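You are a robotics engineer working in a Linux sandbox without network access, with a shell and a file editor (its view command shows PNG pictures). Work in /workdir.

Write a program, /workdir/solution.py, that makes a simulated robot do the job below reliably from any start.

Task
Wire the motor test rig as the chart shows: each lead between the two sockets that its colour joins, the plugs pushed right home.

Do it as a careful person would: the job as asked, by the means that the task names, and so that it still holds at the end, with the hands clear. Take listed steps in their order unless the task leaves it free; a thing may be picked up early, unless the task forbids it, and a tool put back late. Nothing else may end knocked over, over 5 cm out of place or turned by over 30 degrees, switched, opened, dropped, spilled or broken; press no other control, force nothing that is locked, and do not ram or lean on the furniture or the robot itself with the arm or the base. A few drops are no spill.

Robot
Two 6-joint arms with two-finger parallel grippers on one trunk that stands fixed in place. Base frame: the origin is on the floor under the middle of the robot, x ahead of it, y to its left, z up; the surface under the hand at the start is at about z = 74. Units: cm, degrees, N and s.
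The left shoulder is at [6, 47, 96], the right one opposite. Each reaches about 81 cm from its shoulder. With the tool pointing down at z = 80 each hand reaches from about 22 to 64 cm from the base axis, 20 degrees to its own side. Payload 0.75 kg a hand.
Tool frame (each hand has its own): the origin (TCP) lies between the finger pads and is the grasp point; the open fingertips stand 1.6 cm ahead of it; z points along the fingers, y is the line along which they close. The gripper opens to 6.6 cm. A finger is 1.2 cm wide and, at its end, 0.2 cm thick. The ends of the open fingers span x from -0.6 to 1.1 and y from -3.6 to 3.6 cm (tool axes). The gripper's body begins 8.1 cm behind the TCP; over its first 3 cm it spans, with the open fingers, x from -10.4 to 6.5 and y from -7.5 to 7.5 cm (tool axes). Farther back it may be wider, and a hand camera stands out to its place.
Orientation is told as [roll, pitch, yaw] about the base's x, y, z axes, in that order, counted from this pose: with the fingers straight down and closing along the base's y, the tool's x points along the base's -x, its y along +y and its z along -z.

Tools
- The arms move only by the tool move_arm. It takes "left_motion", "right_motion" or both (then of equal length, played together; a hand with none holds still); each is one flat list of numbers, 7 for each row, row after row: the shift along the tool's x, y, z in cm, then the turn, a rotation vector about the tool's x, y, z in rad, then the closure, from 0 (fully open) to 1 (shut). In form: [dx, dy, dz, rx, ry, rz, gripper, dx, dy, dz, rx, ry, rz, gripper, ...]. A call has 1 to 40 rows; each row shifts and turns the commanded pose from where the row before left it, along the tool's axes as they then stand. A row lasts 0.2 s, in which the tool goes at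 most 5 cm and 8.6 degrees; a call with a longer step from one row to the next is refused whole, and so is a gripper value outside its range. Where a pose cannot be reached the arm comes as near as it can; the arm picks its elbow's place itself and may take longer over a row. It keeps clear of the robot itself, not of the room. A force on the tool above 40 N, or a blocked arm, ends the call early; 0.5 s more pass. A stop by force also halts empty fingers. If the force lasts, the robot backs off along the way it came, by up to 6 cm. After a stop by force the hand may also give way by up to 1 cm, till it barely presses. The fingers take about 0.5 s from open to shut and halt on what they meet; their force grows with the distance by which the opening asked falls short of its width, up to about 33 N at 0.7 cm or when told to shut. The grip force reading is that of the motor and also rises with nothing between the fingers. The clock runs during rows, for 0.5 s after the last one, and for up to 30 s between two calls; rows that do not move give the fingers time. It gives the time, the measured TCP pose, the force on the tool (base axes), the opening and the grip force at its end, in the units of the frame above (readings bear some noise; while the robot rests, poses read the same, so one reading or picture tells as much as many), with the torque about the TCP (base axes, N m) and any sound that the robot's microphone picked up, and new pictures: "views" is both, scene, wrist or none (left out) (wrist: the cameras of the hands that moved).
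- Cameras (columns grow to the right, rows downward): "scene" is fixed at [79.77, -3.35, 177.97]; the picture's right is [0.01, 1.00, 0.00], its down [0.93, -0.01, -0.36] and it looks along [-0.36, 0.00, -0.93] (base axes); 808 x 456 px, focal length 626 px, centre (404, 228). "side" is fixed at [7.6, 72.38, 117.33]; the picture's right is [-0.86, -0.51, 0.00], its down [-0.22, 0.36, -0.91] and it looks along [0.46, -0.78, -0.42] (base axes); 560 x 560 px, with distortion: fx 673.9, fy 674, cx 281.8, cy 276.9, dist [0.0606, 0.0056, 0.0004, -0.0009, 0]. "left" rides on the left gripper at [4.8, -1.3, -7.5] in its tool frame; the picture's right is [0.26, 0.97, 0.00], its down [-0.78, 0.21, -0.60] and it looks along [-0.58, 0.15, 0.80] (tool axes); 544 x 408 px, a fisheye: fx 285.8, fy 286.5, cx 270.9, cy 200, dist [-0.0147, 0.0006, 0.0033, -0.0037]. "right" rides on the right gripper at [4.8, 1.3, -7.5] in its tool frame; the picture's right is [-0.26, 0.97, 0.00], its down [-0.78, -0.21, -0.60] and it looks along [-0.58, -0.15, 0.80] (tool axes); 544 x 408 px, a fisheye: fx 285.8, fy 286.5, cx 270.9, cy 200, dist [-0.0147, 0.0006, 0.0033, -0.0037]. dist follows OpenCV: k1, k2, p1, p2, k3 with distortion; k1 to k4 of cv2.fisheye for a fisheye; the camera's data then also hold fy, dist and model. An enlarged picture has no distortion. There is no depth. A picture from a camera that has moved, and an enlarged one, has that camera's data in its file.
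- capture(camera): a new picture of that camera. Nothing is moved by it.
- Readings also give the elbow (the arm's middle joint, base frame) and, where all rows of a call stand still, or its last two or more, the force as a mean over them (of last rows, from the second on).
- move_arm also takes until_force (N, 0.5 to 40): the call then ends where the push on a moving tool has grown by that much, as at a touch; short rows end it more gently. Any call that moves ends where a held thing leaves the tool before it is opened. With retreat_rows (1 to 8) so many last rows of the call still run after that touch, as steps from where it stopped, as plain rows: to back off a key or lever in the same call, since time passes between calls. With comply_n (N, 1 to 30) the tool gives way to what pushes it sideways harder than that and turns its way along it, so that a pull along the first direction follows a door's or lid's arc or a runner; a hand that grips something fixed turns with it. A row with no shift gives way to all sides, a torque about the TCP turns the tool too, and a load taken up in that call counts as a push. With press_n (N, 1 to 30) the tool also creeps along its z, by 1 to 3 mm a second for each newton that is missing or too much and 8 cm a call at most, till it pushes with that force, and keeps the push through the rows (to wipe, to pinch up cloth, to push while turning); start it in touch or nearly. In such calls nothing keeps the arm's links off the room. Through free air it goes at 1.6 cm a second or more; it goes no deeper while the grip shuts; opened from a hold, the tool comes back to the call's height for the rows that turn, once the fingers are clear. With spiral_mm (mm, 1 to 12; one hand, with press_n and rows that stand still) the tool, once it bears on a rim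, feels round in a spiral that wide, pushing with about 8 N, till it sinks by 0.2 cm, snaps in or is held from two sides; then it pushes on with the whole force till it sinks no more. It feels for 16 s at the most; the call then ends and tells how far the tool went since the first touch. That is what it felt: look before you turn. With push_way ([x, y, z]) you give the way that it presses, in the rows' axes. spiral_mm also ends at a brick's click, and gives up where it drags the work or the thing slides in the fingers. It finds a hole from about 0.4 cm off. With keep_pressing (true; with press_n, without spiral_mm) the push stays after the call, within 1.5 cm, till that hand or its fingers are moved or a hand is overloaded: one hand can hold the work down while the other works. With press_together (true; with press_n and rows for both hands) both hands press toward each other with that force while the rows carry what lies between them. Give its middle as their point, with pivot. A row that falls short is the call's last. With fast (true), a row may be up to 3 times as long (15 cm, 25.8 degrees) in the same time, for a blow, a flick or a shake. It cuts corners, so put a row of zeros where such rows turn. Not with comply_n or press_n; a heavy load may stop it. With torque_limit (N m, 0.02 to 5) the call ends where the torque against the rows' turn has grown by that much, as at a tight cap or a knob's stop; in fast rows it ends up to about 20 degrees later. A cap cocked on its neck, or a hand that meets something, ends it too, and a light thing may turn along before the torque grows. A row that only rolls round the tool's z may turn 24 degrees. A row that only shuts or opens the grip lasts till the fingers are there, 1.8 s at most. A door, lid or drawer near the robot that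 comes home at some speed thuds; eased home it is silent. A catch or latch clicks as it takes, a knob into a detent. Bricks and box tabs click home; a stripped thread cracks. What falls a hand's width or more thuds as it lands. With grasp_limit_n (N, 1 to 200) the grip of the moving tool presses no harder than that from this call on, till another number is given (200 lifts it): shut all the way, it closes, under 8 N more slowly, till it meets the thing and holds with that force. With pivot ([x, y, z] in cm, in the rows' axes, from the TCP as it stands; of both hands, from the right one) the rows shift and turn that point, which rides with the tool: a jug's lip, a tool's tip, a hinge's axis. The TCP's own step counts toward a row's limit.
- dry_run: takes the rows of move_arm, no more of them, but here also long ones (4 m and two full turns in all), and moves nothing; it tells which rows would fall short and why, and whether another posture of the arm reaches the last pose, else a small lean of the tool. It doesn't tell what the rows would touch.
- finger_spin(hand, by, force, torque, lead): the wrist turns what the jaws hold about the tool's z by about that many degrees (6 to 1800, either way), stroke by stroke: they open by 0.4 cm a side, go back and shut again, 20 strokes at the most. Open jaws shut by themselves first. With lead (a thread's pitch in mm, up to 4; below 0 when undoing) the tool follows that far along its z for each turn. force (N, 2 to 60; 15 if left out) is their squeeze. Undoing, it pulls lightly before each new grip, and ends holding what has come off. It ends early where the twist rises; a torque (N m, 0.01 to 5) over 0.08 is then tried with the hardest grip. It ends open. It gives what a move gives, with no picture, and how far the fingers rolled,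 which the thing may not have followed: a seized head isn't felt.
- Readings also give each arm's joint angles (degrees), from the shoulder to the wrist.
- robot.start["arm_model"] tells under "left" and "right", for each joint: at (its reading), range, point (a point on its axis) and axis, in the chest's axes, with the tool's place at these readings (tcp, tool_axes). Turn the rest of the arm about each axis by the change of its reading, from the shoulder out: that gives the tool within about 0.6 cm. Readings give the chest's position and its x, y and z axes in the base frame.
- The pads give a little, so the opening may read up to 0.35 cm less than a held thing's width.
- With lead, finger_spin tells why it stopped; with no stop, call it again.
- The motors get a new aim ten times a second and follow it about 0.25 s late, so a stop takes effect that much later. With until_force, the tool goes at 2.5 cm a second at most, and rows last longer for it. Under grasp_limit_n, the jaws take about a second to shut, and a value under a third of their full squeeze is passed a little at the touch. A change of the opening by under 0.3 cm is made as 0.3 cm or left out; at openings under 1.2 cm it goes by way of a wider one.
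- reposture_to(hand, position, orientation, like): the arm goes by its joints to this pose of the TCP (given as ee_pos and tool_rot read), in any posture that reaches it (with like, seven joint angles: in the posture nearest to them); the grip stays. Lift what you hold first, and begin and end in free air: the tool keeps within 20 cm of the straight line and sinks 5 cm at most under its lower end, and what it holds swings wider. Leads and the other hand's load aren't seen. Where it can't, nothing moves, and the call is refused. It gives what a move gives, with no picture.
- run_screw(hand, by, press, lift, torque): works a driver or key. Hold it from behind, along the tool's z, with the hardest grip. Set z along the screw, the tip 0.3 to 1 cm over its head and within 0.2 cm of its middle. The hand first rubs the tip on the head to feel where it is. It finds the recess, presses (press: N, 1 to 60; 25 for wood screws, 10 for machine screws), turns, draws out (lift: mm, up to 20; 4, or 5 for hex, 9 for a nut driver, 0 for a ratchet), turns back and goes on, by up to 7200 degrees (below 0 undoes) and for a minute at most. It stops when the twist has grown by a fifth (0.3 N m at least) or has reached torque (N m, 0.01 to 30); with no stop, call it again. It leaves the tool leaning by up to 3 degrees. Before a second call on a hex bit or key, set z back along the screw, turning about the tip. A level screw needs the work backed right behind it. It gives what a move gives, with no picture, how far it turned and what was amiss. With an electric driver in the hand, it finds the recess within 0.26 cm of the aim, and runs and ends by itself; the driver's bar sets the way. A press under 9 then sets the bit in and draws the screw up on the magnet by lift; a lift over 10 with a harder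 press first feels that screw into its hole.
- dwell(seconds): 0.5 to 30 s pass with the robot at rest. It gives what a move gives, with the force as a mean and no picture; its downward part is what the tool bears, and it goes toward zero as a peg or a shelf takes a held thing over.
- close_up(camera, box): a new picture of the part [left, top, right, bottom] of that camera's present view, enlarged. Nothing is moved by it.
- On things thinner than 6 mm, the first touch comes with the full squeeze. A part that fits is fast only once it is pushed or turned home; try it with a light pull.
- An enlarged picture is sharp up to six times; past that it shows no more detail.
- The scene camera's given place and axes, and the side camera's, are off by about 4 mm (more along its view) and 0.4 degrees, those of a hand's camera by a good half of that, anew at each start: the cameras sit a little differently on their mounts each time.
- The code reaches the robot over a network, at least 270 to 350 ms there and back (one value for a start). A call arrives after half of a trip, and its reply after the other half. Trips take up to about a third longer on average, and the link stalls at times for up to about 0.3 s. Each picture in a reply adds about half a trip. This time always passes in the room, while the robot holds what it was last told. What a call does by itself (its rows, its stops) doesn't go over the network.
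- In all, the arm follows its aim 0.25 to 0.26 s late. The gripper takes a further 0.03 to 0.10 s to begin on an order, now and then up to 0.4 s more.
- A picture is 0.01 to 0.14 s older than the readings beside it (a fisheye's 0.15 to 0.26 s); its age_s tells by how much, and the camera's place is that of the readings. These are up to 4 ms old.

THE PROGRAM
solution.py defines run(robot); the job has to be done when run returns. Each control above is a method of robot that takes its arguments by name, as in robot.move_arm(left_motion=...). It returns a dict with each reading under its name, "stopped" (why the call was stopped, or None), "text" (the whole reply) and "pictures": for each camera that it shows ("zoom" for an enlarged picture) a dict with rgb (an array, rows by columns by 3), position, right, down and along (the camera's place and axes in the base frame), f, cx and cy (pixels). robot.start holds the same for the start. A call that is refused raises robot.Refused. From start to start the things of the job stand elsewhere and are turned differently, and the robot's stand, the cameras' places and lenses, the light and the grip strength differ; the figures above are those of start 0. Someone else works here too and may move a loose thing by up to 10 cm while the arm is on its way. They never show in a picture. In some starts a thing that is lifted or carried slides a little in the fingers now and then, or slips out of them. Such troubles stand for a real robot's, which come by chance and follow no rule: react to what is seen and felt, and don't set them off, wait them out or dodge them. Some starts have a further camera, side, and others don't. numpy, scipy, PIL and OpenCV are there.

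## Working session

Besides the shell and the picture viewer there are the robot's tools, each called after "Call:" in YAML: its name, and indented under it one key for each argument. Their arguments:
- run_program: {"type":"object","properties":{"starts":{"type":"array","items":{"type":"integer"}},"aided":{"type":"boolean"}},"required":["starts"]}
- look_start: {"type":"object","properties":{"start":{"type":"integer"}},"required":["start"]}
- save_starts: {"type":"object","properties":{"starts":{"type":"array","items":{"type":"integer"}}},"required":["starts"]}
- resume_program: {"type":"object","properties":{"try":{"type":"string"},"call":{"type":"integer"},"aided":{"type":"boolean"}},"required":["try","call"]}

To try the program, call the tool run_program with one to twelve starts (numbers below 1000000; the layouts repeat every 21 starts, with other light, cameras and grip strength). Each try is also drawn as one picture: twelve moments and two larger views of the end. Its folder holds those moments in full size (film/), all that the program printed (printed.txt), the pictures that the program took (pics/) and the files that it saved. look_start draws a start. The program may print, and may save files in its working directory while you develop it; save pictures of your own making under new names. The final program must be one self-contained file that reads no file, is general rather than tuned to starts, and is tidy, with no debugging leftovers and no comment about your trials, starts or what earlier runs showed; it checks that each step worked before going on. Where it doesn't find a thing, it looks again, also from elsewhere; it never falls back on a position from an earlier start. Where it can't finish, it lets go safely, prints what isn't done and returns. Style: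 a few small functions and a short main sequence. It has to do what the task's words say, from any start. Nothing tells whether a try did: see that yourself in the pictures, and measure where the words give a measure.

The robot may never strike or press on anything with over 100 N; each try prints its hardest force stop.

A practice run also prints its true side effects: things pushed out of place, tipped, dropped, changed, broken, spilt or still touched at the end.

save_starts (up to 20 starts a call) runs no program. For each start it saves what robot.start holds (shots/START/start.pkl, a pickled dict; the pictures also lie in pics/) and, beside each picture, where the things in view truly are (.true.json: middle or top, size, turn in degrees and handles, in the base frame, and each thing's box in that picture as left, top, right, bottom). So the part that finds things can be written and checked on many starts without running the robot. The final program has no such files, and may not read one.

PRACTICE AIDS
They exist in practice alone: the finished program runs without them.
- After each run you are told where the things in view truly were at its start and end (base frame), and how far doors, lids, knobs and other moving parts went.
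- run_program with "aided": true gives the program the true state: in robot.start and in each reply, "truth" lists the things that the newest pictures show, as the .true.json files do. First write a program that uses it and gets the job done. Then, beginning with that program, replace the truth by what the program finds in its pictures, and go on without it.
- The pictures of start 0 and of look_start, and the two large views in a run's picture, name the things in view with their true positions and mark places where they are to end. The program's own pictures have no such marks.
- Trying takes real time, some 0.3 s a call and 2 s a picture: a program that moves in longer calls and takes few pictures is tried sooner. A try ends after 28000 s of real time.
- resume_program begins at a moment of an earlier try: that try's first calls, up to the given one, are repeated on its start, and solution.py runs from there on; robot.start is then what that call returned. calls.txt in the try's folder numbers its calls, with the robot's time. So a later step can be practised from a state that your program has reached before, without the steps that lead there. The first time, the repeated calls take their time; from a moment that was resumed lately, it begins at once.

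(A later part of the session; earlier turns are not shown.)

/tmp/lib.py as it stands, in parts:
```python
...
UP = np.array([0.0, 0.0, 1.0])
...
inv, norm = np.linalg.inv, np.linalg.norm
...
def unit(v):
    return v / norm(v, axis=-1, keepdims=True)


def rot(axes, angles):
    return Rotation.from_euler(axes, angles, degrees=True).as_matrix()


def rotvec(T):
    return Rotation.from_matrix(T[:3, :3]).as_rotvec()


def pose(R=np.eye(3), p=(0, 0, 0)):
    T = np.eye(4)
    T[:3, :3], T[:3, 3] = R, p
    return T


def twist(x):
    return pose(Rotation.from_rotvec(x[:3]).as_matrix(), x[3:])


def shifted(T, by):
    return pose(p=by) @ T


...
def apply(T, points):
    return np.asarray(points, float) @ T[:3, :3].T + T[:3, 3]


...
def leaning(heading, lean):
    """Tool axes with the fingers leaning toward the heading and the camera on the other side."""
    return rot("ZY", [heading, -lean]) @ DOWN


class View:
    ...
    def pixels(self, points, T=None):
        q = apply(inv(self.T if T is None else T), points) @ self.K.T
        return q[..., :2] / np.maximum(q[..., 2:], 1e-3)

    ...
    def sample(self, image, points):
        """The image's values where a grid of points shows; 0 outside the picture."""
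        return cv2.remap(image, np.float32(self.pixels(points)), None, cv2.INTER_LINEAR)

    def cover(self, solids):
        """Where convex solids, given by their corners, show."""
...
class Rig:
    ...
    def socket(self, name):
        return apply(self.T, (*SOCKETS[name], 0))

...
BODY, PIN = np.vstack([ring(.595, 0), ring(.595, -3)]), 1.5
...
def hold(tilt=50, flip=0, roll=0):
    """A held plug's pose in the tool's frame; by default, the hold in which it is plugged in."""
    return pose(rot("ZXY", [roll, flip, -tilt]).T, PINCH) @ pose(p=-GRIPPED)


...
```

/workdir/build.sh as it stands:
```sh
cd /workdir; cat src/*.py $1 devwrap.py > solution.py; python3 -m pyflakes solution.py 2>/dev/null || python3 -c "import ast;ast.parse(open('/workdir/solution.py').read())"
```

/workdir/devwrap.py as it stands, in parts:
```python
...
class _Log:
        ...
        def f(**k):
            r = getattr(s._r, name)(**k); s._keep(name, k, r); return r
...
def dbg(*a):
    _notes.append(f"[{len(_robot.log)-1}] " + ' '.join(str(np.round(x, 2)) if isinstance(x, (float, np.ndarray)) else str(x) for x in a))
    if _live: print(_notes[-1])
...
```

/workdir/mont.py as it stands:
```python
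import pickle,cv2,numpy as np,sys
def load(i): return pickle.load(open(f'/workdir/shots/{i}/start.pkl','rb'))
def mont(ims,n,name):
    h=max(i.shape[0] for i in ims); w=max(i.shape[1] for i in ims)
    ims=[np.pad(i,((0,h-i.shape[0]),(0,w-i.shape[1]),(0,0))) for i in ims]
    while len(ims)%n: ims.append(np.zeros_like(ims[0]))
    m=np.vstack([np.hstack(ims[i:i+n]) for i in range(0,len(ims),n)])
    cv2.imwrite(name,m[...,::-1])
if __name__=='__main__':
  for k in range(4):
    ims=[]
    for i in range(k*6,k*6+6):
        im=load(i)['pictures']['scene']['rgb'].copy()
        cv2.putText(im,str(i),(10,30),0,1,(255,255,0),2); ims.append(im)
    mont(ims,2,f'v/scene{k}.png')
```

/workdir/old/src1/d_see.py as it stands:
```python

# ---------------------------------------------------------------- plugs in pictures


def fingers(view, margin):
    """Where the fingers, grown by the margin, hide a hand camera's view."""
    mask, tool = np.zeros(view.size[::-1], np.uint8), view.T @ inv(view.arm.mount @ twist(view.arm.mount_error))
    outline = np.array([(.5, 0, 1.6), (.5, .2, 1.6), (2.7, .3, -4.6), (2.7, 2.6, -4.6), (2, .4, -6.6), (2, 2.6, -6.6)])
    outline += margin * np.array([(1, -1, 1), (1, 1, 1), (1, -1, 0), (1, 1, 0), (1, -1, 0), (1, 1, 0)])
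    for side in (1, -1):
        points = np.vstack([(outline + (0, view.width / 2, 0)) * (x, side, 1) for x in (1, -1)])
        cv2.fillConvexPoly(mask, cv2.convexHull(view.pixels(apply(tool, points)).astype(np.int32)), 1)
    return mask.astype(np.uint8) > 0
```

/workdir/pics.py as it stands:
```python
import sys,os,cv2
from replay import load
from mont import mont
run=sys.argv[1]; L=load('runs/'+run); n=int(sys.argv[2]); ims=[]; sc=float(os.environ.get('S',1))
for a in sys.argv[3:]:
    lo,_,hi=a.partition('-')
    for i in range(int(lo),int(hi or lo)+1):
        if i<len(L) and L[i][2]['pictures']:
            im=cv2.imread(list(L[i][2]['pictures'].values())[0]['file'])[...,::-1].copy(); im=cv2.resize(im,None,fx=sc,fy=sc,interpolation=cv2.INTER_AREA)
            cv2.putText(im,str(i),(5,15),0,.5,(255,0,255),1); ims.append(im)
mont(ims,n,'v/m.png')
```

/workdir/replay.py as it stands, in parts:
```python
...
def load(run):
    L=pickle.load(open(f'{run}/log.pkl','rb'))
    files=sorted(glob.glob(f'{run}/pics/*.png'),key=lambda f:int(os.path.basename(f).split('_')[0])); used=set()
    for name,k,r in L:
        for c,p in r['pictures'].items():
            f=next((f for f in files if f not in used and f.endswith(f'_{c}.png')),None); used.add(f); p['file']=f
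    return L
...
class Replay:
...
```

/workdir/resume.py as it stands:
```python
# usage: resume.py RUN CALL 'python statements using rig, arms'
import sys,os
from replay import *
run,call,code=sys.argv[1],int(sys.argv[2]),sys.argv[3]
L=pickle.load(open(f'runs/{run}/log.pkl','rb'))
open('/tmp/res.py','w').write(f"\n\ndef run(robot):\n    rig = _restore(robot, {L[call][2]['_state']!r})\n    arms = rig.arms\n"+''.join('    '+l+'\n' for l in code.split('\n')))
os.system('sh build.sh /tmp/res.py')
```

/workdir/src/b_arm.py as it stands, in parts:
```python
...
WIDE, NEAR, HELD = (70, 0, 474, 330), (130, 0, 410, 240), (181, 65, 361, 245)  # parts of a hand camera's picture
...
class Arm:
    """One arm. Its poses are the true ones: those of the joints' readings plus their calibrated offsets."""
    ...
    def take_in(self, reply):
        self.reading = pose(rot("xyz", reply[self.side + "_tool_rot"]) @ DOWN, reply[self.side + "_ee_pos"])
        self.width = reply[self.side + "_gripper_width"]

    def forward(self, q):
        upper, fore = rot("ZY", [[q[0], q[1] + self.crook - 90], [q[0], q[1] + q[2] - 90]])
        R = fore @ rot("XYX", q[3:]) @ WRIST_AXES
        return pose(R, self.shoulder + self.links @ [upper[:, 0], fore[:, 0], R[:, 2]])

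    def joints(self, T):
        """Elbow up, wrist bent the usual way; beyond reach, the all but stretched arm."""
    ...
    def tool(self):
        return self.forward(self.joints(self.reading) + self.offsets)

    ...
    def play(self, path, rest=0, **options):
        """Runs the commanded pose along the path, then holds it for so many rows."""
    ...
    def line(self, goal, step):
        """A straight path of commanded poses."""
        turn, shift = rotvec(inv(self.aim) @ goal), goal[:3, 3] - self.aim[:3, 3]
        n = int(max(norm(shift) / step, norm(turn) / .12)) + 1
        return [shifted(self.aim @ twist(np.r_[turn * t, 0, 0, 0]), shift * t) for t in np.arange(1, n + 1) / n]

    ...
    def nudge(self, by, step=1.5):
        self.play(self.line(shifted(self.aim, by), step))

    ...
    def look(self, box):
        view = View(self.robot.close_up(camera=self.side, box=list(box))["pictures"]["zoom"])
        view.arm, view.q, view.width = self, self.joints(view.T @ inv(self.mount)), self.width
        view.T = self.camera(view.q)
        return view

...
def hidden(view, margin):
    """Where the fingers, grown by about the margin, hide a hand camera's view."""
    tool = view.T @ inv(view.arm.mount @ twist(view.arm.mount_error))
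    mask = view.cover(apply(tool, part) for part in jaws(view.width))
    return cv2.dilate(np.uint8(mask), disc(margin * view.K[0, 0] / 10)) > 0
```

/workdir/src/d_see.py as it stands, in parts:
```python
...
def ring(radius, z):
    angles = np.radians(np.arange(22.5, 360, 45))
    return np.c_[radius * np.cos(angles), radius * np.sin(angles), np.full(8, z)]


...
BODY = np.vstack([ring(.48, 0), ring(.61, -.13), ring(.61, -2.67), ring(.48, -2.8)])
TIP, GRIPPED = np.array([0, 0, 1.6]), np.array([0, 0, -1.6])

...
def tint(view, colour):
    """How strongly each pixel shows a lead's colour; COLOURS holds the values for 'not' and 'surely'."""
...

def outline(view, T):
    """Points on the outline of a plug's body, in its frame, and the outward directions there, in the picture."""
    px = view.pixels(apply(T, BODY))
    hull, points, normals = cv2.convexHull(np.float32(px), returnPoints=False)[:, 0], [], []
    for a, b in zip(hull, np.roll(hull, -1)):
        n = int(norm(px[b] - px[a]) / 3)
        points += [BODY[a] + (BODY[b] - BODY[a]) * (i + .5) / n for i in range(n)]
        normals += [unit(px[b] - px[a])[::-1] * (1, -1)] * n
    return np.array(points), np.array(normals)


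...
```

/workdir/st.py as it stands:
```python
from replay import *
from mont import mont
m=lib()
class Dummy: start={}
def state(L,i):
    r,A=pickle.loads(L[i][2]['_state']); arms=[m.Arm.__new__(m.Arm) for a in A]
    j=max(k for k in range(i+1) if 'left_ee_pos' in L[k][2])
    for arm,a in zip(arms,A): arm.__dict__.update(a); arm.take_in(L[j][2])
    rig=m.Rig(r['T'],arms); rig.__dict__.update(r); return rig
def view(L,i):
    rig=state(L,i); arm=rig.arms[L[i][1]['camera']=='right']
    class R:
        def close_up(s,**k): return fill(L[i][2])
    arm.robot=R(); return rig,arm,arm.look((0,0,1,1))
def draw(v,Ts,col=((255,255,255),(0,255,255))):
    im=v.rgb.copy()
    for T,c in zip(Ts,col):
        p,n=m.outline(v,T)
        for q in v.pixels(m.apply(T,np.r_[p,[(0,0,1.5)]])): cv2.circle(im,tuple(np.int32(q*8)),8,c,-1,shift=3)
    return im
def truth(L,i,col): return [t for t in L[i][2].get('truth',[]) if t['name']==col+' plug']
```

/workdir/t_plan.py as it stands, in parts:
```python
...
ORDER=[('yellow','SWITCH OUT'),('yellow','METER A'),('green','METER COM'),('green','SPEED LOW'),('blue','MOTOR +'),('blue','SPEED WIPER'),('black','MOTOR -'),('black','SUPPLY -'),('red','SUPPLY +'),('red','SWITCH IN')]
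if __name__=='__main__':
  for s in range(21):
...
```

```bash
cd /workdir && cat > ins.py <<'E'
from st import *
import re
def analyse(run):
    L=load('runs/'+run); N=open(f'runs/{run}/notes.txt').read().split('\n'); offs=[]; col='yellow'
    for l in N:
        w=l.replace('[',' ').replace(']',' ').split()
        if len(w)>3 and w[1]=='plugs': col=w[2]
        if len(w)>3 and w[1]=='near' and float(w[3])>.7:
            i=int(w[0]); rig=state(L,i); p=np.array(w[4:7],float); tt=truth(L,i,col)
            if not tt: continue
            t=min(tt,key=lambda t:m.norm(np.array(t['centre'])-p)); u=m.rot('Z',t['yaw']+90)[:,0]
            o=[p+s*1.05*u-t['centre'] for s in (1,-1)]; a=rig.arms[L[i][1]['camera']=='right']
            if abs(a.tool[2,2]+.766)<.05: offs.append(o[0] if u@a.tool[:3,2]<0 else o[1])
    off=np.median(offs,0); print(run,'off',off,np.std(offs,0))
    for l in N:
        w=l.replace('[',' ').replace(']',' ').split()
        if len(w)>3 and w[1]=='plugs': col=w[2]
        if len(w)>3 and w[1]=='held': H=m.hold()@m.twist(np.r_[np.radians(np.array(w[7:10],float)),np.array(w[4:7],float)])
        if len(w)>3 and w[1]=='seat': name=w[2]+' '+w[3]
        if len(w)>3 and w[1]=='pressed':
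            i=max(k for k in range(int(w[0])) if L[k][0]=='close_up'); rig=state(L,i); arm=rig.arms[L[i][1]['camera']=='right']
            B=arm.tool@H; c=m.apply(B,(0,0,-1.05)); tt=truth(L,i,col)
            t=min(tt,key=lambda t:m.norm(np.array(t['centre'])+off-c)); R=m.leaning(np.degrees(np.arctan2(arm.tool[1,2],arm.tool[0,2])),0)
            went=re.search(r'first touch: (.*)',L[int(w[0])][2]['text'])
            print(i,name,arm.side,'true-believed',R.T@(t['centre']+off-c),'centre-socket',R.T@(t['centre']+off-rig.socket(name)),'tilt',t['tilt'],'went',went and R.T@np.array(eval(went.group(1))),w[2:5],w[-1])
if __name__=='__main__':
    for r in sys.argv[1:]: analyse(r)
E
python3 ins.py 013_start0 013_start9 013_start19; S=.75 python3 pics.py 013_start0 4 58 62 70 74 81 109 158 168
```

```text
013_start0 off [ 1.39 -0.27 -0.05] [0.09 0.06 0.01]
58 SWITCH OUT left true-believed [-0.5   0.03  0.1 ] centre-socket [-0.6   0.05 -3.  ] tilt 4 went [-0.05  0.02  0.15] ['-0.35', '-0.', '-1.51'] False
70 SWITCH OUT left true-believed [-0.48  0.02  0.08] centre-socket [-0.35  0.17 -2.6 ] tilt 7 went [ 1.25 -0.31  2.56] ['1.01', '-0.49', '0.93'] False
81 SWITCH OUT left true-believed [-1.13  0.02 -0.69] centre-socket [-1.01  0.08 -3.8 ] tilt 70 went [ 0.26 -0.15  0.02] ['0.31', '0.02', '0.9'] False
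109 SWITCH OUT right true-believed [-0.25 -0.16 -0.1 ] centre-socket [-0.19 -0.15 -3.1 ] tilt 5 went [0.21 0.04 1.15] ['0.07', '0.01', '0.15'] True
158 METER A right true-believed [-0.49 -0.14 -0.08] centre-socket [-0.45 -0.13 -3.1 ] tilt 2 went [0.01 0.06 0.07] ['-0.21', '0.2', '-1.52'] False
168 METER A right true-believed [-0.5  -0.15  0.05] centre-socket [-0.55 -0.13 -2.9 ] tilt 2 went [0.04 0.07 0.07] ['-0.19', '0.29', '-1.56'] False
177 METER A right true-believed [-0.51 -0.23  0.06] centre-socket [-0.46 -0.24 -3.  ] tilt 2 went [ 0.07 -0.    0.08] ['-0.1', '0.14', '-1.55'] False
013_start9 off [-0.03  0.28 -0.05] [0.12 0.   0.  ]
69 SWITCH OUT left true-believed [-0.08 -0.09  0.01] centre-socket [-0.09 -0.02 -3.1 ] tilt 2 went [-0.01  0.06  0.24] ['-0.41', '0.04', '-1.4'] False
78 SWITCH OUT left true-believed [-0.21 -0.06  0.28] centre-socket [-0.23 -0.06 -2.8 ] tilt 4 went [0.3  0.02 0.69] ['0.17', '-0.03', '-1.12'] False
90 SWITCH OUT left true-believed [ 0.21 -0.1  -0.08] centre-socket [ 0.61 -0.19 -2.6 ] tilt 33 went [-1.3  -0.04  1.65] ['-1.75', '-0.35', '0.43'] False
135 SWITCH OUT left true-believed [-0.09 -0.11  0.11] centre-socket [-0.01 -0.07 -3.1 ] tilt 2 went [-0.18 -0.08  0.51] ['-0.2', '-0.14', '-1.16'] False
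144 SWITCH OUT left true-believed [-0.43 -0.02  0.18] centre-socket [-0.5  -0.14 -3.3 ] tilt 24 went [ 0.26 -0.43  2.08] ['-0.08', '-0.47', '0.88'] False
156 SWITCH OUT left true-believed [-0.79 -0.23 -0.58] centre-socket [-0.54 -0.   -3.5 ] tilt 67 went [0.89 0.04 0.12] ['0.74', '-0.03', '0.87'] False
013_start19 off [-0.1   0.29 -0.21] [0.23 0.06 0.15]
70 SWITCH OUT left true-believed [-0.33 -0.09  0.13] centre-socket [-0.18 -0.19 -2.73] tilt 4 went [-0.02  0.07  0.12] ['-0.28', '0.21', '-1.43'] False
82 SWITCH OUT left true-believed [-0.19 -0.13  0.12] centre-socket [-0.08 -0.29 -2.63] tilt 9 went [-0.    0.18  0.27] ['-0.31', '0.39', '-1.23'] False
92 SWITCH OUT left true-believed [-0.33 -0.16  0.15] centre-socket [-0.38 -0.1  -2.84] tilt 15 went [0.84 0.25 2.29] ['0.27', '0.58', '0.73'] False
124 SWITCH OUT left true-believed [-0.11 -0.06  0.24] centre-socket [-0.11  0.03 -2.63] tilt 14 went [ 0.93 -0.18  2.46] ['0.54', '-0.3', '0.91'] False
133 SWITCH OUT left true-believed [-0.24 -0.11 -0.01] centre-socket [-0.43 -0.13 -3.63] tilt 72 went [0.08 0.03 0.18] ['-0.34', '-0.02', '0.95'] False
145 SWITCH OUT left true-believed [-0.32 -0.12 -0.02] centre-socket [-0.2   0.04 -3.23] tilt 74 went [-0.06  0.07  0.05] ['-0.19', '0.15', '0.91'] False
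```

View /workdir/v/m.png

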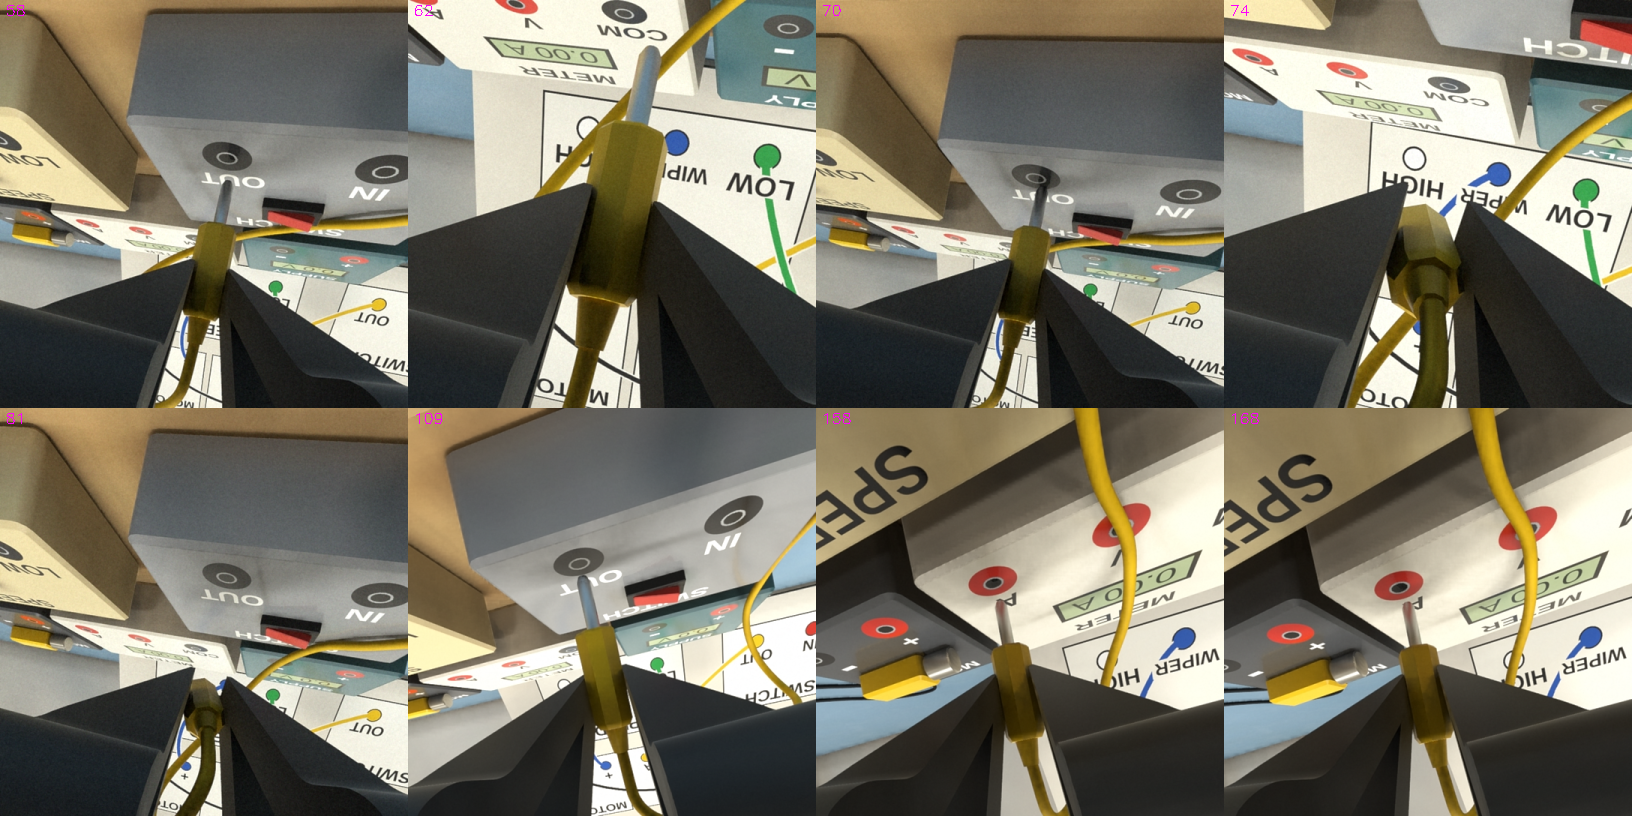

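```bash
cd /workdir && cat > fr.py <<'E'
from st import *
def series(run,side):
    L=load('runs/'+run); R=Replay('runs/'+run); arm=m.Arm(R,side); aim=arm.reading.copy(); out=[]; Q=[arm.joints(aim)]
    for i,(n,k,r) in enumerate(L):
        if n!='move_arm' or side+'_motion' not in k: continue
        if len(k)>1 or r['stopped']: break
        for row in np.reshape(k[side+'_motion'],(-1,7)):
            aim=aim@m.twist(np.r_[row[3:6],row[:3]]); Q.append(arm.joints(aim))
        arm.take_in(r); out.append((i,np.array(Q),arm.joints(arm.reading),np.reshape(k[side+'_motion'],(-1,7))))
    return out
if __name__=='__main__':
  for run,side in (('013_start0','left'),('013_start19','left'),('011_start3','right')):
    print(run,side); prev=None
    for i,Q,q,rows in series(run,side)[(0 if run[-1]=='0' else 5):]:
        d=np.diff(Q,axis=0); last=[]
        for j in range(6):
            x=d[:,j][np.abs(d[:,j])>1e-4]; s=np.sign(x[-1]); n=len(x)-1
            while n>0 and np.sign(x[n-1])==s: n-=1
            last.append(x[n:].sum())
        print(i,len(rows),'run',np.round(last,1),'e',Q[-1]-q, '' if prev is None or len(rows)>5 else f'dq {q-prev}'); prev=q
E
python3 fr.py
```

```text
013_start0 left
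1 11 run [ 11.1 -32.3  16.3   9.   -2.7  27.2] e [-0.68 -0.31  0.27  0.8  -0.02 -0.54] 
3 16 run [-23.3  57.2 -42.1  20.1   2.8 -63.7] e [-0.    0.93 -1.63  0.01  0.72  0.05] 
5 10 run [-29.2  58.3  15.   45.5 -32.3  10.6] e [-0.02  0.13  0.71  0.25 -0.41  0.19] 
7 20 run [ 29.  -16.3  44.8 -89.  -64.  149.6] e [-0.06 -1.31  0.53 -0.39 -0.48  0.62] 
9 12 run [ -9.1  11.6 -41.4  42.   54.4 -51.5] e [ 0.01  0.31  0.03 -0.06  0.07  0.12] 
11 11 run [ 5.2 -0.6  1.  -7.8 60.3 60.1] e [ 0.19 -0.74  0.87 -0.07 -0.23  0.21] 
13 17 run [  9.2 -53.6  38.8  18.3  61.2 -94.5] e [-0.23  0.15 -0.67  0.64  0.82 -0.24] 
29 16 run [ -20.4   31.4   43.6   77.   -46.2 -156.4] e [ 0.05  0.42 -0.37 -0.29 -0.07  0.6 ] 
31 16 run [ 20.7 -31.6  -4.7 -59.4  49.8  60.3] e [ 0.34 -0.14 -0.79 -0.02  0.54  0.56] 
36 15 run [ 42.7  68.9   3.2   1.6 -10.8   4.9] e [ 0.2   0.36  0.3   0.64 -0.08  0.21] 
38 3 run [ -2.3  -2.2  13.6   2.6 -17.7   8.1] e [-0.03 -1.26  0.91  0.67 -0.6   0.03] dq [-2.11 -0.6   9.75  1.03 -6.41  3.42]
39 1 run [ -2.6  -3.1  -0.5  -0.  -17.9  -0.5] e [ 0.03 -1.74  0.37  0.49 -0.68 -0.27] dq [-0.3  -0.44  0.04  0.15 -0.11 -0.16]
40 1 run [-2.6  0.3 -2.2 -0.1  1.3 -1. ] e [-0.01 -1.41  0.16  0.52 -0.07 -0.2 ] dq [ 0.02 -0.02 -1.52 -0.1   0.72 -0.61]
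42 1 run [-2.6  0.3  0.7  0.  -0.7  0.3] e [ 0.01 -1.38  0.99  0.49 -0.67  0.06] dq [-0.04 -0.01 -0.08  0.05 -0.11  0.01]
43 1 run [-2.6 -0.1  1.8  0.1 -1.6  0.6] e [-0.03 -1.38  1.01  0.52 -0.68  0.11] dq [ 0.04 -0.12  1.02  0.   -0.85  0.29]
013_start19 left
11 11 run [  5.   20.  -56.4  -7.6  63.2  59.5] e [-0.02 -0.04  0.48 -0.01 -0.39  0.34] 
13 17 run [  7.1 -55.4  42.1  18.4  -1.4 -96.1] e [-0.05 -0.12 -0.26  0.44  0.03 -0.37] 
29 16 run [ -19.8   21.5   61.5   85.3  -56.1 -161.3] e [-0.03  0.43  0.12 -0.17 -0.04  0.28] 
31 16 run [ 18.4 -21.6 -19.7 -65.3  53.4  66.8] e [-0.01 -0.   -1.08  0.05  0.49  0.13] 
36 28 run [ 37.1  51.2   5.6   0.9 -38.4  -1.7] e [-0.02  0.3   0.44  0.61 -0.44 -0.13] 
38 3 run [ 37.9  56.7  -2.3   1.5 -41.4   1.1] e [ 0.02  0.32 -0.41  1.07 -0.23 -0.32] dq [ 0.72  5.48 -1.41  0.14 -3.28  1.27]
39 1 run [37.9 56.8 -3.4 -0.1  1.   1.3] e [ 0.05  0.24 -0.4   0.55  0.22 -0.01] dq [ 0.01  0.26 -1.18  0.4   0.52 -0.09]
41 1 run [-0.1 56.9  0.5  0.1 -0.6 -0.2] e [-0.03  0.1   0.31  0.67 -0.66 -0.23] dq [-0.02  0.16 -0.17 -0.03  0.32  0.01]
011_start3 right
22 11 run [ -4.6  28.4 -70.1   6.7  58.3 -58.8] e [-0.11 -0.14  0.62  0.01 -0.43 -0.39] 
24 17 run [  3.1 -54.   38.6 -15.   65.  101.3] e [ 0.32 -0.49  0.58 -0.26  0.02  0.38] 
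171 22 run [ 20.6  58.8   3.2  52.8 -61.8 -13.9] e [ 0.02  0.48  0.67  0.83 -0.76 -0.55] 
173 2 run [ 20.6  58.8   3.2  52.8 -61.8 -13.9] e [ 0.04  0.5   0.5   0.88 -0.42 -0.57] dq [-0.02 -0.01  0.17 -0.05 -0.35  0.02]
174 6 run [ -2.6  -8.   10.4  -0.3   2.1 -15.3] e [ 0.04 -1.4   0.92  0.49 -0.26 -0.39] 
175 22 run [-15.8 -59.    1.3 -55.7  59.9 -79.7] e [ 0.23 -0.56  0.3  -0.44 -0.09  0.27] 
180 20 run [ 22.1  60.2   5.8  -1.  -53.9  98.3] e [-0.   -0.45  1.92  0.26 -1.39  0.01] 
182 3 run [-1.1 67.5 -7.2  3.3  0.2 -7.2] e [-0.03 -0.04  0.32  0.34 -0.36  0.01] dq [-1.11  6.84 -5.65  3.27 -1.08 -7.18]
184 1 run [ 0.  68.1 -8.6  3.4  0.9 -7.2] e [ 0.01 -0.22  0.88  0.47 -0.9   0.04] dq [-0.02  0.85 -1.92 -0.12  1.23 -0.04]
```

```bash
cd /workdir && cat > /tmp/x.py <<'E'
arm = arms[0]
arm.nudge(6*UP)
def E(): return arm.joints(arm.aim) - arm.joints(arm.reading)
def go(q, rest=1): arm.play(arm.line(arm.forward(q), 1.5), rest)
q0 = arm.joints(arm.aim)
for s in (1, -1, 1, -1):
    go(q0 + 1.8 * s * np.array([.5, 1, -1, 1, 1, 1]), 0); a = E(); arm.play([], 1); b = E(); arm.play([], 5); dbg(s, a, b, E())
    if s > 0: ep = E()
    else: en = E()
hi, lo = np.maximum(ep, en), np.minimum(ep, en)
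rng = np.random.default_rng(0)
T0 = shifted(arm.tool, -2 * UP)
for k in range(14):
    goal = shifted(T0, rng.normal(size=3) * (.5 if k < 7 else .15))
    q, want = arm.joints(arm.reading), arm.joints(goal) - arm.offsets
    go(want + np.where(want > q, hi, lo), 0)
    q1 = arm.joints(arm.reading); dbg('want', want - q, 'miss', want - q1, (goal - arm.tool)[:3, 3])
    moved = np.abs(q1 - q) > .15
    c = np.where(moved, E() - np.where(q1 > q, hi, lo), 0); hi, lo = hi + c, lo + c
arm.look(HELD)
E
python3 resume.py 013_start9 61 "$(cat /tmp/x.py)"
```

```text
(no output)
```

Call:
resume_program:
  try: "013_start9"
  call: 61
  aided: true

```text
start 9: the program ran to its end; ended at 158 s after 28 calls; force stops 0; side effects: rig yellow a is still touched; picture: runs/014_start9/film.png
truly, at the start (base frame, cm): red lead middle [60.7, 28.1, 74.2]; red plug middle [49.7, 30.5, 74.6], turned -91.0 degrees; red plug middle [49.6, 26.3, 74.6], turned -91.0 degrees; yellow lead middle [53.9, 15.6, 74.2]; yellow plug middle [42.7, 16.5, 74.6], turned -84.0 degrees; yellow plug middle [43.2, 12.3, 74.6], turned -84.0 degrees; green lead middle [58.8, 7.9, 74.2]; green plug middle [47.6, 8.4, 74.6], turned -82.0 degrees; green plug middle [48.2, 4.2, 74.6], turned -82.0 degrees; blue lead middle [62.4, -36.4, 74.3]; blue plug middle [53.9, -32.9, 74.6], turned -90.0 degrees; blue plug middle [53.9, -37.1, 74.6], turned -90.0 degrees; black lead middle [53.3, -48.7, 74.2]; black plug middle [42.3, -46.7, 74.6], turned -90.0 degrees; black plug middle [42.3, -50.8, 74.6], turned -90.0 degrees
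truly, at the end (base frame, cm): red lead middle [60.7, 28.1, 74.2]; red plug middle [49.7, 30.5, 74.6], turned -91.0 degrees; red plug middle [49.6, 26.3, 74.6], turned -91.0 degrees; yellow lead middle [47.0, -7.7, 84.6]; yellow plug middle [43.2, -10.3, 90.6], turned -121.0 degrees; yellow plug middle [41.2, 4.5, 75.0], turned -3.0 degrees; green lead middle [58.8, 7.9, 74.2]; green plug middle [47.6, 8.4, 74.6], turned -82.0 degrees; green plug middle [48.2, 4.2, 74.6], turned -82.0 degrees; blue lead middle [62.4, -36.4, 74.3]; blue plug middle [53.9, -32.9, 74.6], turned -90.0 degrees; blue plug middle [53.9, -37.1, 74.6], turned -90.0 degrees; black lead middle [53.3, -48.7, 74.2]; black plug middle [42.3, -46.7, 74.6], turned -90.0 degrees; black plug middle [42.3, -50.8, 74.6], turned -90.0 degrees; wiring chart middle [76.6, -20.6, 87.3], turned -93.0 degrees
```

```bash
cd /workdir && d=$(ls -d runs/* | tail -1); echo $d; cat $d/notes.txt
```

```text
runs/014_start9
[4] 1 [ 0.38  0.37 -0.17 -0.06 -0.35  0.11] [ 0.36  0.35 -0.12 -0.02 -0.36  0.05] [ 0.35  0.33 -0.05  0.04 -0.4  -0.02]
[7] -1 [ 0.3  -1.5   0.73 -0.67 -1.19  0.04] [ 0.28 -1.41  0.58 -0.64 -1.04  0.04] [ 0.29 -1.36  0.55 -0.63 -1.05  0.02]
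[10] 1 [ 0.46  0.52 -0.73 -0.66 -0.31  0.82] [ 0.46  0.48 -0.67 -0.8  -0.28  0.87] [ 0.46  0.45 -0.61 -0.77 -0.3   0.83]
[13] -1 [ 0.36 -1.37  0.22 -1.05 -0.93  0.37] [ 0.35 -1.34  0.25 -0.82 -0.99  0.21] [ 0.34 -1.24  0.09 -0.94 -0.8   0.33]
[14] want [ 0.03  1.32  0.89  2.23 -1.53 -2.74] miss [ 0.05  0.13 -0.12 -0.48  0.16  0.59] [ 0.01  0.04 -0.16]
[15] want [-0.05  0.63 -0.77 -0.58  0.34  0.68] miss [-0.09  0.2  -0.37  0.52  0.28 -0.85] [ 0.06 -0.07  0.08]
[16] want [ 0.84 -0.3   1.64  1.62 -1.37 -1.83] miss [-0.01 -0.31  0.34 -0.18  0.02  0.3 ] [-0.08  0.09  0.08]
[17] want [-1.62 -0.25 -0.51 -0.13  1.7  -0.39] miss [ 0.03 -0.12 -0.6  -0.25  0.07  0.47] [ 0.1  -0.18  0.53]
[18] want [-0.4  -0.52  1.44  1.8  -0.67 -2.2 ] miss [-0.21 -0.41  0.01 -0.25  0.24  0.12] [-0.2  -0.08  0.41]
[19] want [ 0.5   0.28 -2.24 -2.35  0.71  2.96] miss [ 0.25 -0.17 -0.63 -0.95  0.07  0.59] [ 0.23 -0.06  0.5 ]
[20] want [ 1.17 -1.25  1.22 -0.64 -1.09  0.58] miss [-0.17 -0.43  1.12  1.44 -0.34 -1.54] [-0.18  0.16 -0.08]
[21] want [-0.46  0.7  -1.23  0.26  0.68 -0.22] miss [ 0.1   0.35  0.14 -0.94  0.13  1.57] [-0.05  0.16 -0.66]
[22] want [ 0.09  0.18  0.8  -0.41 -0.18  0.92] miss [ 0.08 -0.02  0.61  0.67 -0.08 -0.95] [ 0.06  0.24 -0.32]
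[23] want [-0.22 -0.23  0.7   0.72  0.21 -1.13] miss [-0.25 -0.17 -0.01  0.29 -0.15 -0.39] [-0.21 -0.21  0.26]
[24] want [-0.24 -0.21  0.18  0.46 -0.25 -0.58] miss [-0.16 -0.26  0.14 -0.15  0.15  0.43] [-0.18 -0.03  0.16]
[25] want [ 0.09 -0.22 -0.08 -0.5   0.09  0.96] miss [ 0.01  0.06 -0.17 -0.21 -0.2  -0.27] [-0.01 -0.11  0.04]
[26] want [-0.18 -0.05 -0.08 -0.13 -0.04 -0.45] miss [-0.12 -0.04 -0.02  0.02 -0.    0.47] [-0.11 -0.08  0.06]
[27] want [ 0.12  0.53 -1.31 -0.88  0.31  1.66] miss [ 0.08 -0.24  0.1  -0.06 -0.21 -0.4 ] [0.04 0.   0.22]
```

```bash
cd /workdir && python3 - <<'E'
s=open('src/d_see.py').read()
s=s.replace('''TIP, GRIPPED =''','''PIN = np.vstack([ring(.21, 0), ring(.21, 1.35), ring(.1, 1.57), ring(.04, 1.6)])
TAIL = np.vstack([ring(.35, -2.8), ring(.22, -3.7)])
TIP, GRIPPED =''')
a=s.index('def outline')
s=s[:a]+'''def outline(view, T, parts):
    """Points on the outline of a plug's parts, in its frame, and the outward directions there, in the picture."""
    points, normals = [], []
    for part in parts:
        px = view.pixels(apply(T, part))
        hull = cv2.convexHull(np.float32(px), returnPoints=False)[:, 0]
        a, b = hull, np.roll(hull, -1)
        lengths = np.cumsum(np.r_[0, norm(px[b] - px[a], axis=1)])
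        side, share = np.divmod(np.interp(np.arange(0, lengths[-1], 3), lengths, range(len(lengths))), 1)
        a, b = a[side.astype(int)], b[side.astype(int)]
        edge, out = part[a] + share[:, None] * (part[b] - part[a]), unit(px[b] - px[a])[:, ::-1] * (1, -1)
        others = view.cover(apply(T, other) for other in (BODY, PIN, TAIL) if other is not part)
        bare = view.sample(np.float32(others), apply(T, edge)[None])[0] == 0
        points, normals = [*points, *edge[bare]], [*normals, *out[bare]]
    return np.array(points), np.array(normals)


def fit_plug(view, colour, start, spread):
    """The share of a plug's outline that fits the picture, and its pose, sought near the start.

    The spread tells how far it may turn about and shift along its own axes."""
    hue, free = tint(view, colour)[..., None], np.float32(~hidden(view, .05))
    rgb = cv2.GaussianBlur(np.sqrt(np.float32(view.rgb)), (0, 0), .8) / 10
    pixel = norm(start[:3, 3] - view.T[:3, 3]) / view.K[0, 0]
    spread, pivot = np.r_[np.radians(spread[:3]), spread[3:]], pose(p=GRIPPED)

    def placed(x):
        return start @ pivot @ twist(x) @ inv(pivot)

    def fit(x):
        for image, reach in ((hue, .4), (hue, .25), (rgb, .15), (rgb, .08), (rgb, .04)):
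            points, normals = outline(view, placed(x), [BODY] if image is hue else [BODY, PIN, TAIL])
            steps = np.arange(-int(reach / pixel) - 3, int(reach / pixel) + 4)
            across = np.float32(view.pixels(apply(placed(x), points))[:, None] + steps[:, None] * normals[:, None])
            values, clear = (np.atleast_3d(cv2.remap(a, across, None, cv2.INTER_LINEAR)) for a in (image, free))
            drops = (values[:, :-4] + values[:, 1:-3] - values[:, 3:-1] - values[:, 4:]) * (clear[:, :-4] * clear[:, 4:] > .99)
            drops = drops[..., 0] if image is hue else norm(drops, axis=2)
            in_view = clear[:, len(steps) // 2 - 3, 0] * clear[:, len(steps) // 2 + 3, 0] > .99
            found, edge = in_view & (drops.max(1) > .15), across[np.arange(len(points)), drops.argmax(1) + 2]

            def misses(x):
                return ((view.pixels(apply(placed(x), points)) - edge) * normals).sum(1)[found] * pixel

            x = least_squares(lambda x: np.r_[np.tanh(misses(x) / (reach / 3 + pixel)) / 2, x / spread], x,
                              x_scale=spread, ftol=1e-4).x
        return (np.abs(misses(x)) < max(.025, 1.5 * pixel)).sum() / (in_view.sum() + 5), x

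    fits = [fit(spread * (0, tilt, 0, 0, 0, along)) for tilt, along in ((0, 0), (0, -1.2), (0, 1.2), (-1.5, 0), (1.5, 0))]
    share, x = max(fits, key=lambda f: f[0] - .005 * norm(f[1] / spread) ** 2)
    return share, placed(x)
'''
open('src/d_see.py','w').write(s)
s=open('st.py').read()
s=s.replace("p,n=m.outline(v,T)","p,n=m.outline(v,T,[m.BODY,m.PIN,m.TAIL])").replace("np.r_[p,[(0,0,1.5)]]","p").replace("8,c,-1,shift=3","4,c,-1,shift=3")
open('st.py','w').write(s)
E
cat > t_held.py <<'E'
from st import *
import time
OFF={'013_start0':(1.39,-.27,-.05),'012_start0':(1.39,-.27,-.05),'013_start9':(-.03,.28,-.05),'013_start19':(-.1,.29,-.05),'012_start19':(-.1,.29,-.05)}
def data():
    D=[]
    for run in OFF:
        L=load('runs/'+run)
        for l in open(f'runs/{run}/notes.txt'):
            w=l.replace('[',' ').replace(']',' ').split()
            if len(w)>3 and w[1]=='held':
                i=int(w[0]); rig,arm,v=view(L,i); N=arm.tool@m.hold(); c=m.apply(N,(0,0,-1.05))
                t=min(truth(L,i,'yellow'),key=lambda t:m.norm(np.array(t['centre'])+OFF[run]-c))
                D.append((run,i,v,N,np.array(t['centre'])+OFF[run],t['tilt'],arm.side))
    return D
if __name__=='__main__':
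    ims=[]
    for run,i,v,N,c,tilt,side in data():
        t=time.time(); q,T=m.fit_plug(v,'yellow',N,np.array([2,7,1.5,.25,.1,.6])); d=m.inv(N)@T
        print(run[4:],i,side[0],'%.2f'%q,'centre fit',m.apply(d,(0,0,-1.05))+(0,0,1.05),'true',m.apply(m.inv(N),c)+(0,0,1.05),'pivot %.1f'%np.degrees(m.rotvec(d))[1],'tilt %.0f'%np.degrees(np.arccos(-T[2,2])),tilt)
        ims.append(draw(v,[T])[:450,170:420])
    print(time.time()-t)
    mont([cv2.resize(i,None,fx=1.6,fy=1.6) for i in ims[:2]+ims[4:6]],4,'v/m.png')
E
python3 t_held.py
```

```text
start0 48 l 0.78 centre fit [ 0.03 -0.07  0.33] true [ 0.04 -0.19  0.16] pivot -3.5 tilt 86 91
start0 50 l 0.70 centre fit [ 0.1  -0.09  0.21] true [-0.23 -0.1   0.29] pivot -1.2 tilt 6 3
start0 62 l 0.78 centre fit [ 0.07 -0.07  0.12] true [-0.29 -0.07  0.1 ] pivot -4.4 tilt 11 7
start0 74 l 0.30 centre fit [ 0.01 -0.1  -0.03] true [-1.03 -0.12 -0.66] pivot 2.0 tilt 6 71
start0 102 r 0.86 centre fit [ 0.56 -0.03 -0.03] true [ 0.58  0.04 -0.11] pivot 10.1 tilt 100 102
start0 104 r 0.78 centre fit [ 0.44  0.06 -0.09] true [ 0.29 -0.14 -0.23] pivot 4.0 tilt 1 8
start0 150 r 0.84 centre fit [ 0.19  0.02 -0.36] true [ 0.27 -0.01 -0.36] pivot -1.6 tilt 88 90
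start0 152 r 0.83 centre fit [ 0.22  0.08 -0.45] true [-0.05 -0.09 -0.59] pivot -1.2 tilt 3 3
start0 162 r 0.81 centre fit [ 0.13  0.07 -0.49] true [-0.09 -0.06 -0.68] pivot -1.3 tilt 4 3
start0 172 r 0.83 centre fit [ 0.16  0.12 -0.56] true [-0.13  0.07 -0.66] pivot -0.8 tilt 4 3
start0 47 l 0.74 centre fit [ 0.06 -0.05  0.45] true [ 0.04 -0.18  0.34] pivot -2.7 tilt 87 90
start0 49 l 0.79 centre fit [ 0.17 -0.07  0.36] true [-0.21 -0.06  0.42] pivot -1.1 tilt 3 1
start0 91 l 0.80 centre fit [ 0.   -0.1   0.38] true [0.03 0.1  0.25] pivot -1.7 tilt 89 91
start0 93 l 0.86 centre fit [ 0.18 -0.11  0.3 ] true [-0.2  -0.09  0.37] pivot -2.0 tilt 1 2
start9 59 l 0.85 centre fit [-0.08 -0.01  0.08] true [0.   0.06 0.19] pivot -1.8 tilt 88 90
start9 61 l 0.78 centre fit [-0.02 -0.06  0.08] true [ 0.09 -0.21  0.11] pivot -0.7 tilt 4 2
start9 73 l 0.73 centre fit [ 0.04 -0.05 -0.27] true [ 0.25 -0.22 -0.31] pivot 5.4 tilt 2 4
start9 82 l 0.43 centre fit [ 0.01  0.   -0.38] true [ 0.38 -0.2  -0.52] pivot 0.5 tilt 5 33
start9 130 l 0.81 centre fit [ 0.01 -0.09  0.12] true [ 0.18 -0.04  0.04] pivot -1.7 tilt 88 90
start9 132 l 0.86 centre fit [ 0.14 -0.02  0.08] true [ 0.35 -0.17  0.12] pivot 1.4 tilt 3 2
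start9 139 l 0.57 centre fit [-0.26 -0.05 -0.18] true [-0.06 -0.19 -0.1 ] pivot -5.9 tilt 10 23
start9 148 l 0.44 centre fit [ 0.12  0.15 -0.11] true [-0.45 -0.2  -0.81] pivot -3.3 tilt 11 70
start19 60 l 0.77 centre fit [-0.07  0.07  0.18] true [-0.07 -0.18  0.03] pivot -3.2 tilt 87 89
start19 62 l 0.73 centre fit [-0.02  0.    0.11] true [-0.3  -0.1   0.02] pivot -0.9 tilt 3 3
start19 74 l 0.77 centre fit [-0.13  0.02  0.07] true [-0.32 -0.1  -0.03] pivot -6.2 tilt 11 8
start19 86 l 0.58 centre fit [-0.15  0.   -0.13] true [-0.52 -0.16 -0.15] pivot -1.5 tilt 9 20
start19 114 l 0.63 centre fit [0.33 0.07 0.05] true [0.32 0.39 0.1 ] pivot -7.1 tilt 82 74
start19 116 l 0.65 centre fit [-0.33  0.02  0.37] true [ 0.3  -0.12  0.08] pivot -1.2 tilt 1 15
start19 128 l 0.40 centre fit [-0.24 -0.01 -0.1 ] true [-0.04 -0.05 -0.62] pivot -4.3 tilt 7 75
start19 137 l 0.39 centre fit [ 0.1   0.08 -1.18] true [-0.   -0.1  -0.67] pivot -2.7 tilt 5 76
start19 64 l 0.83 centre fit [0.04 0.05 0.53] true [-0.05 -0.18  0.29] pivot -2.9 tilt 87 90
start19 66 l 0.84 centre fit [0.12 0.02 0.44] true [-0.03 -0.08  0.49] pivot -1.8 tilt 5 2
0.19705724716186523
```

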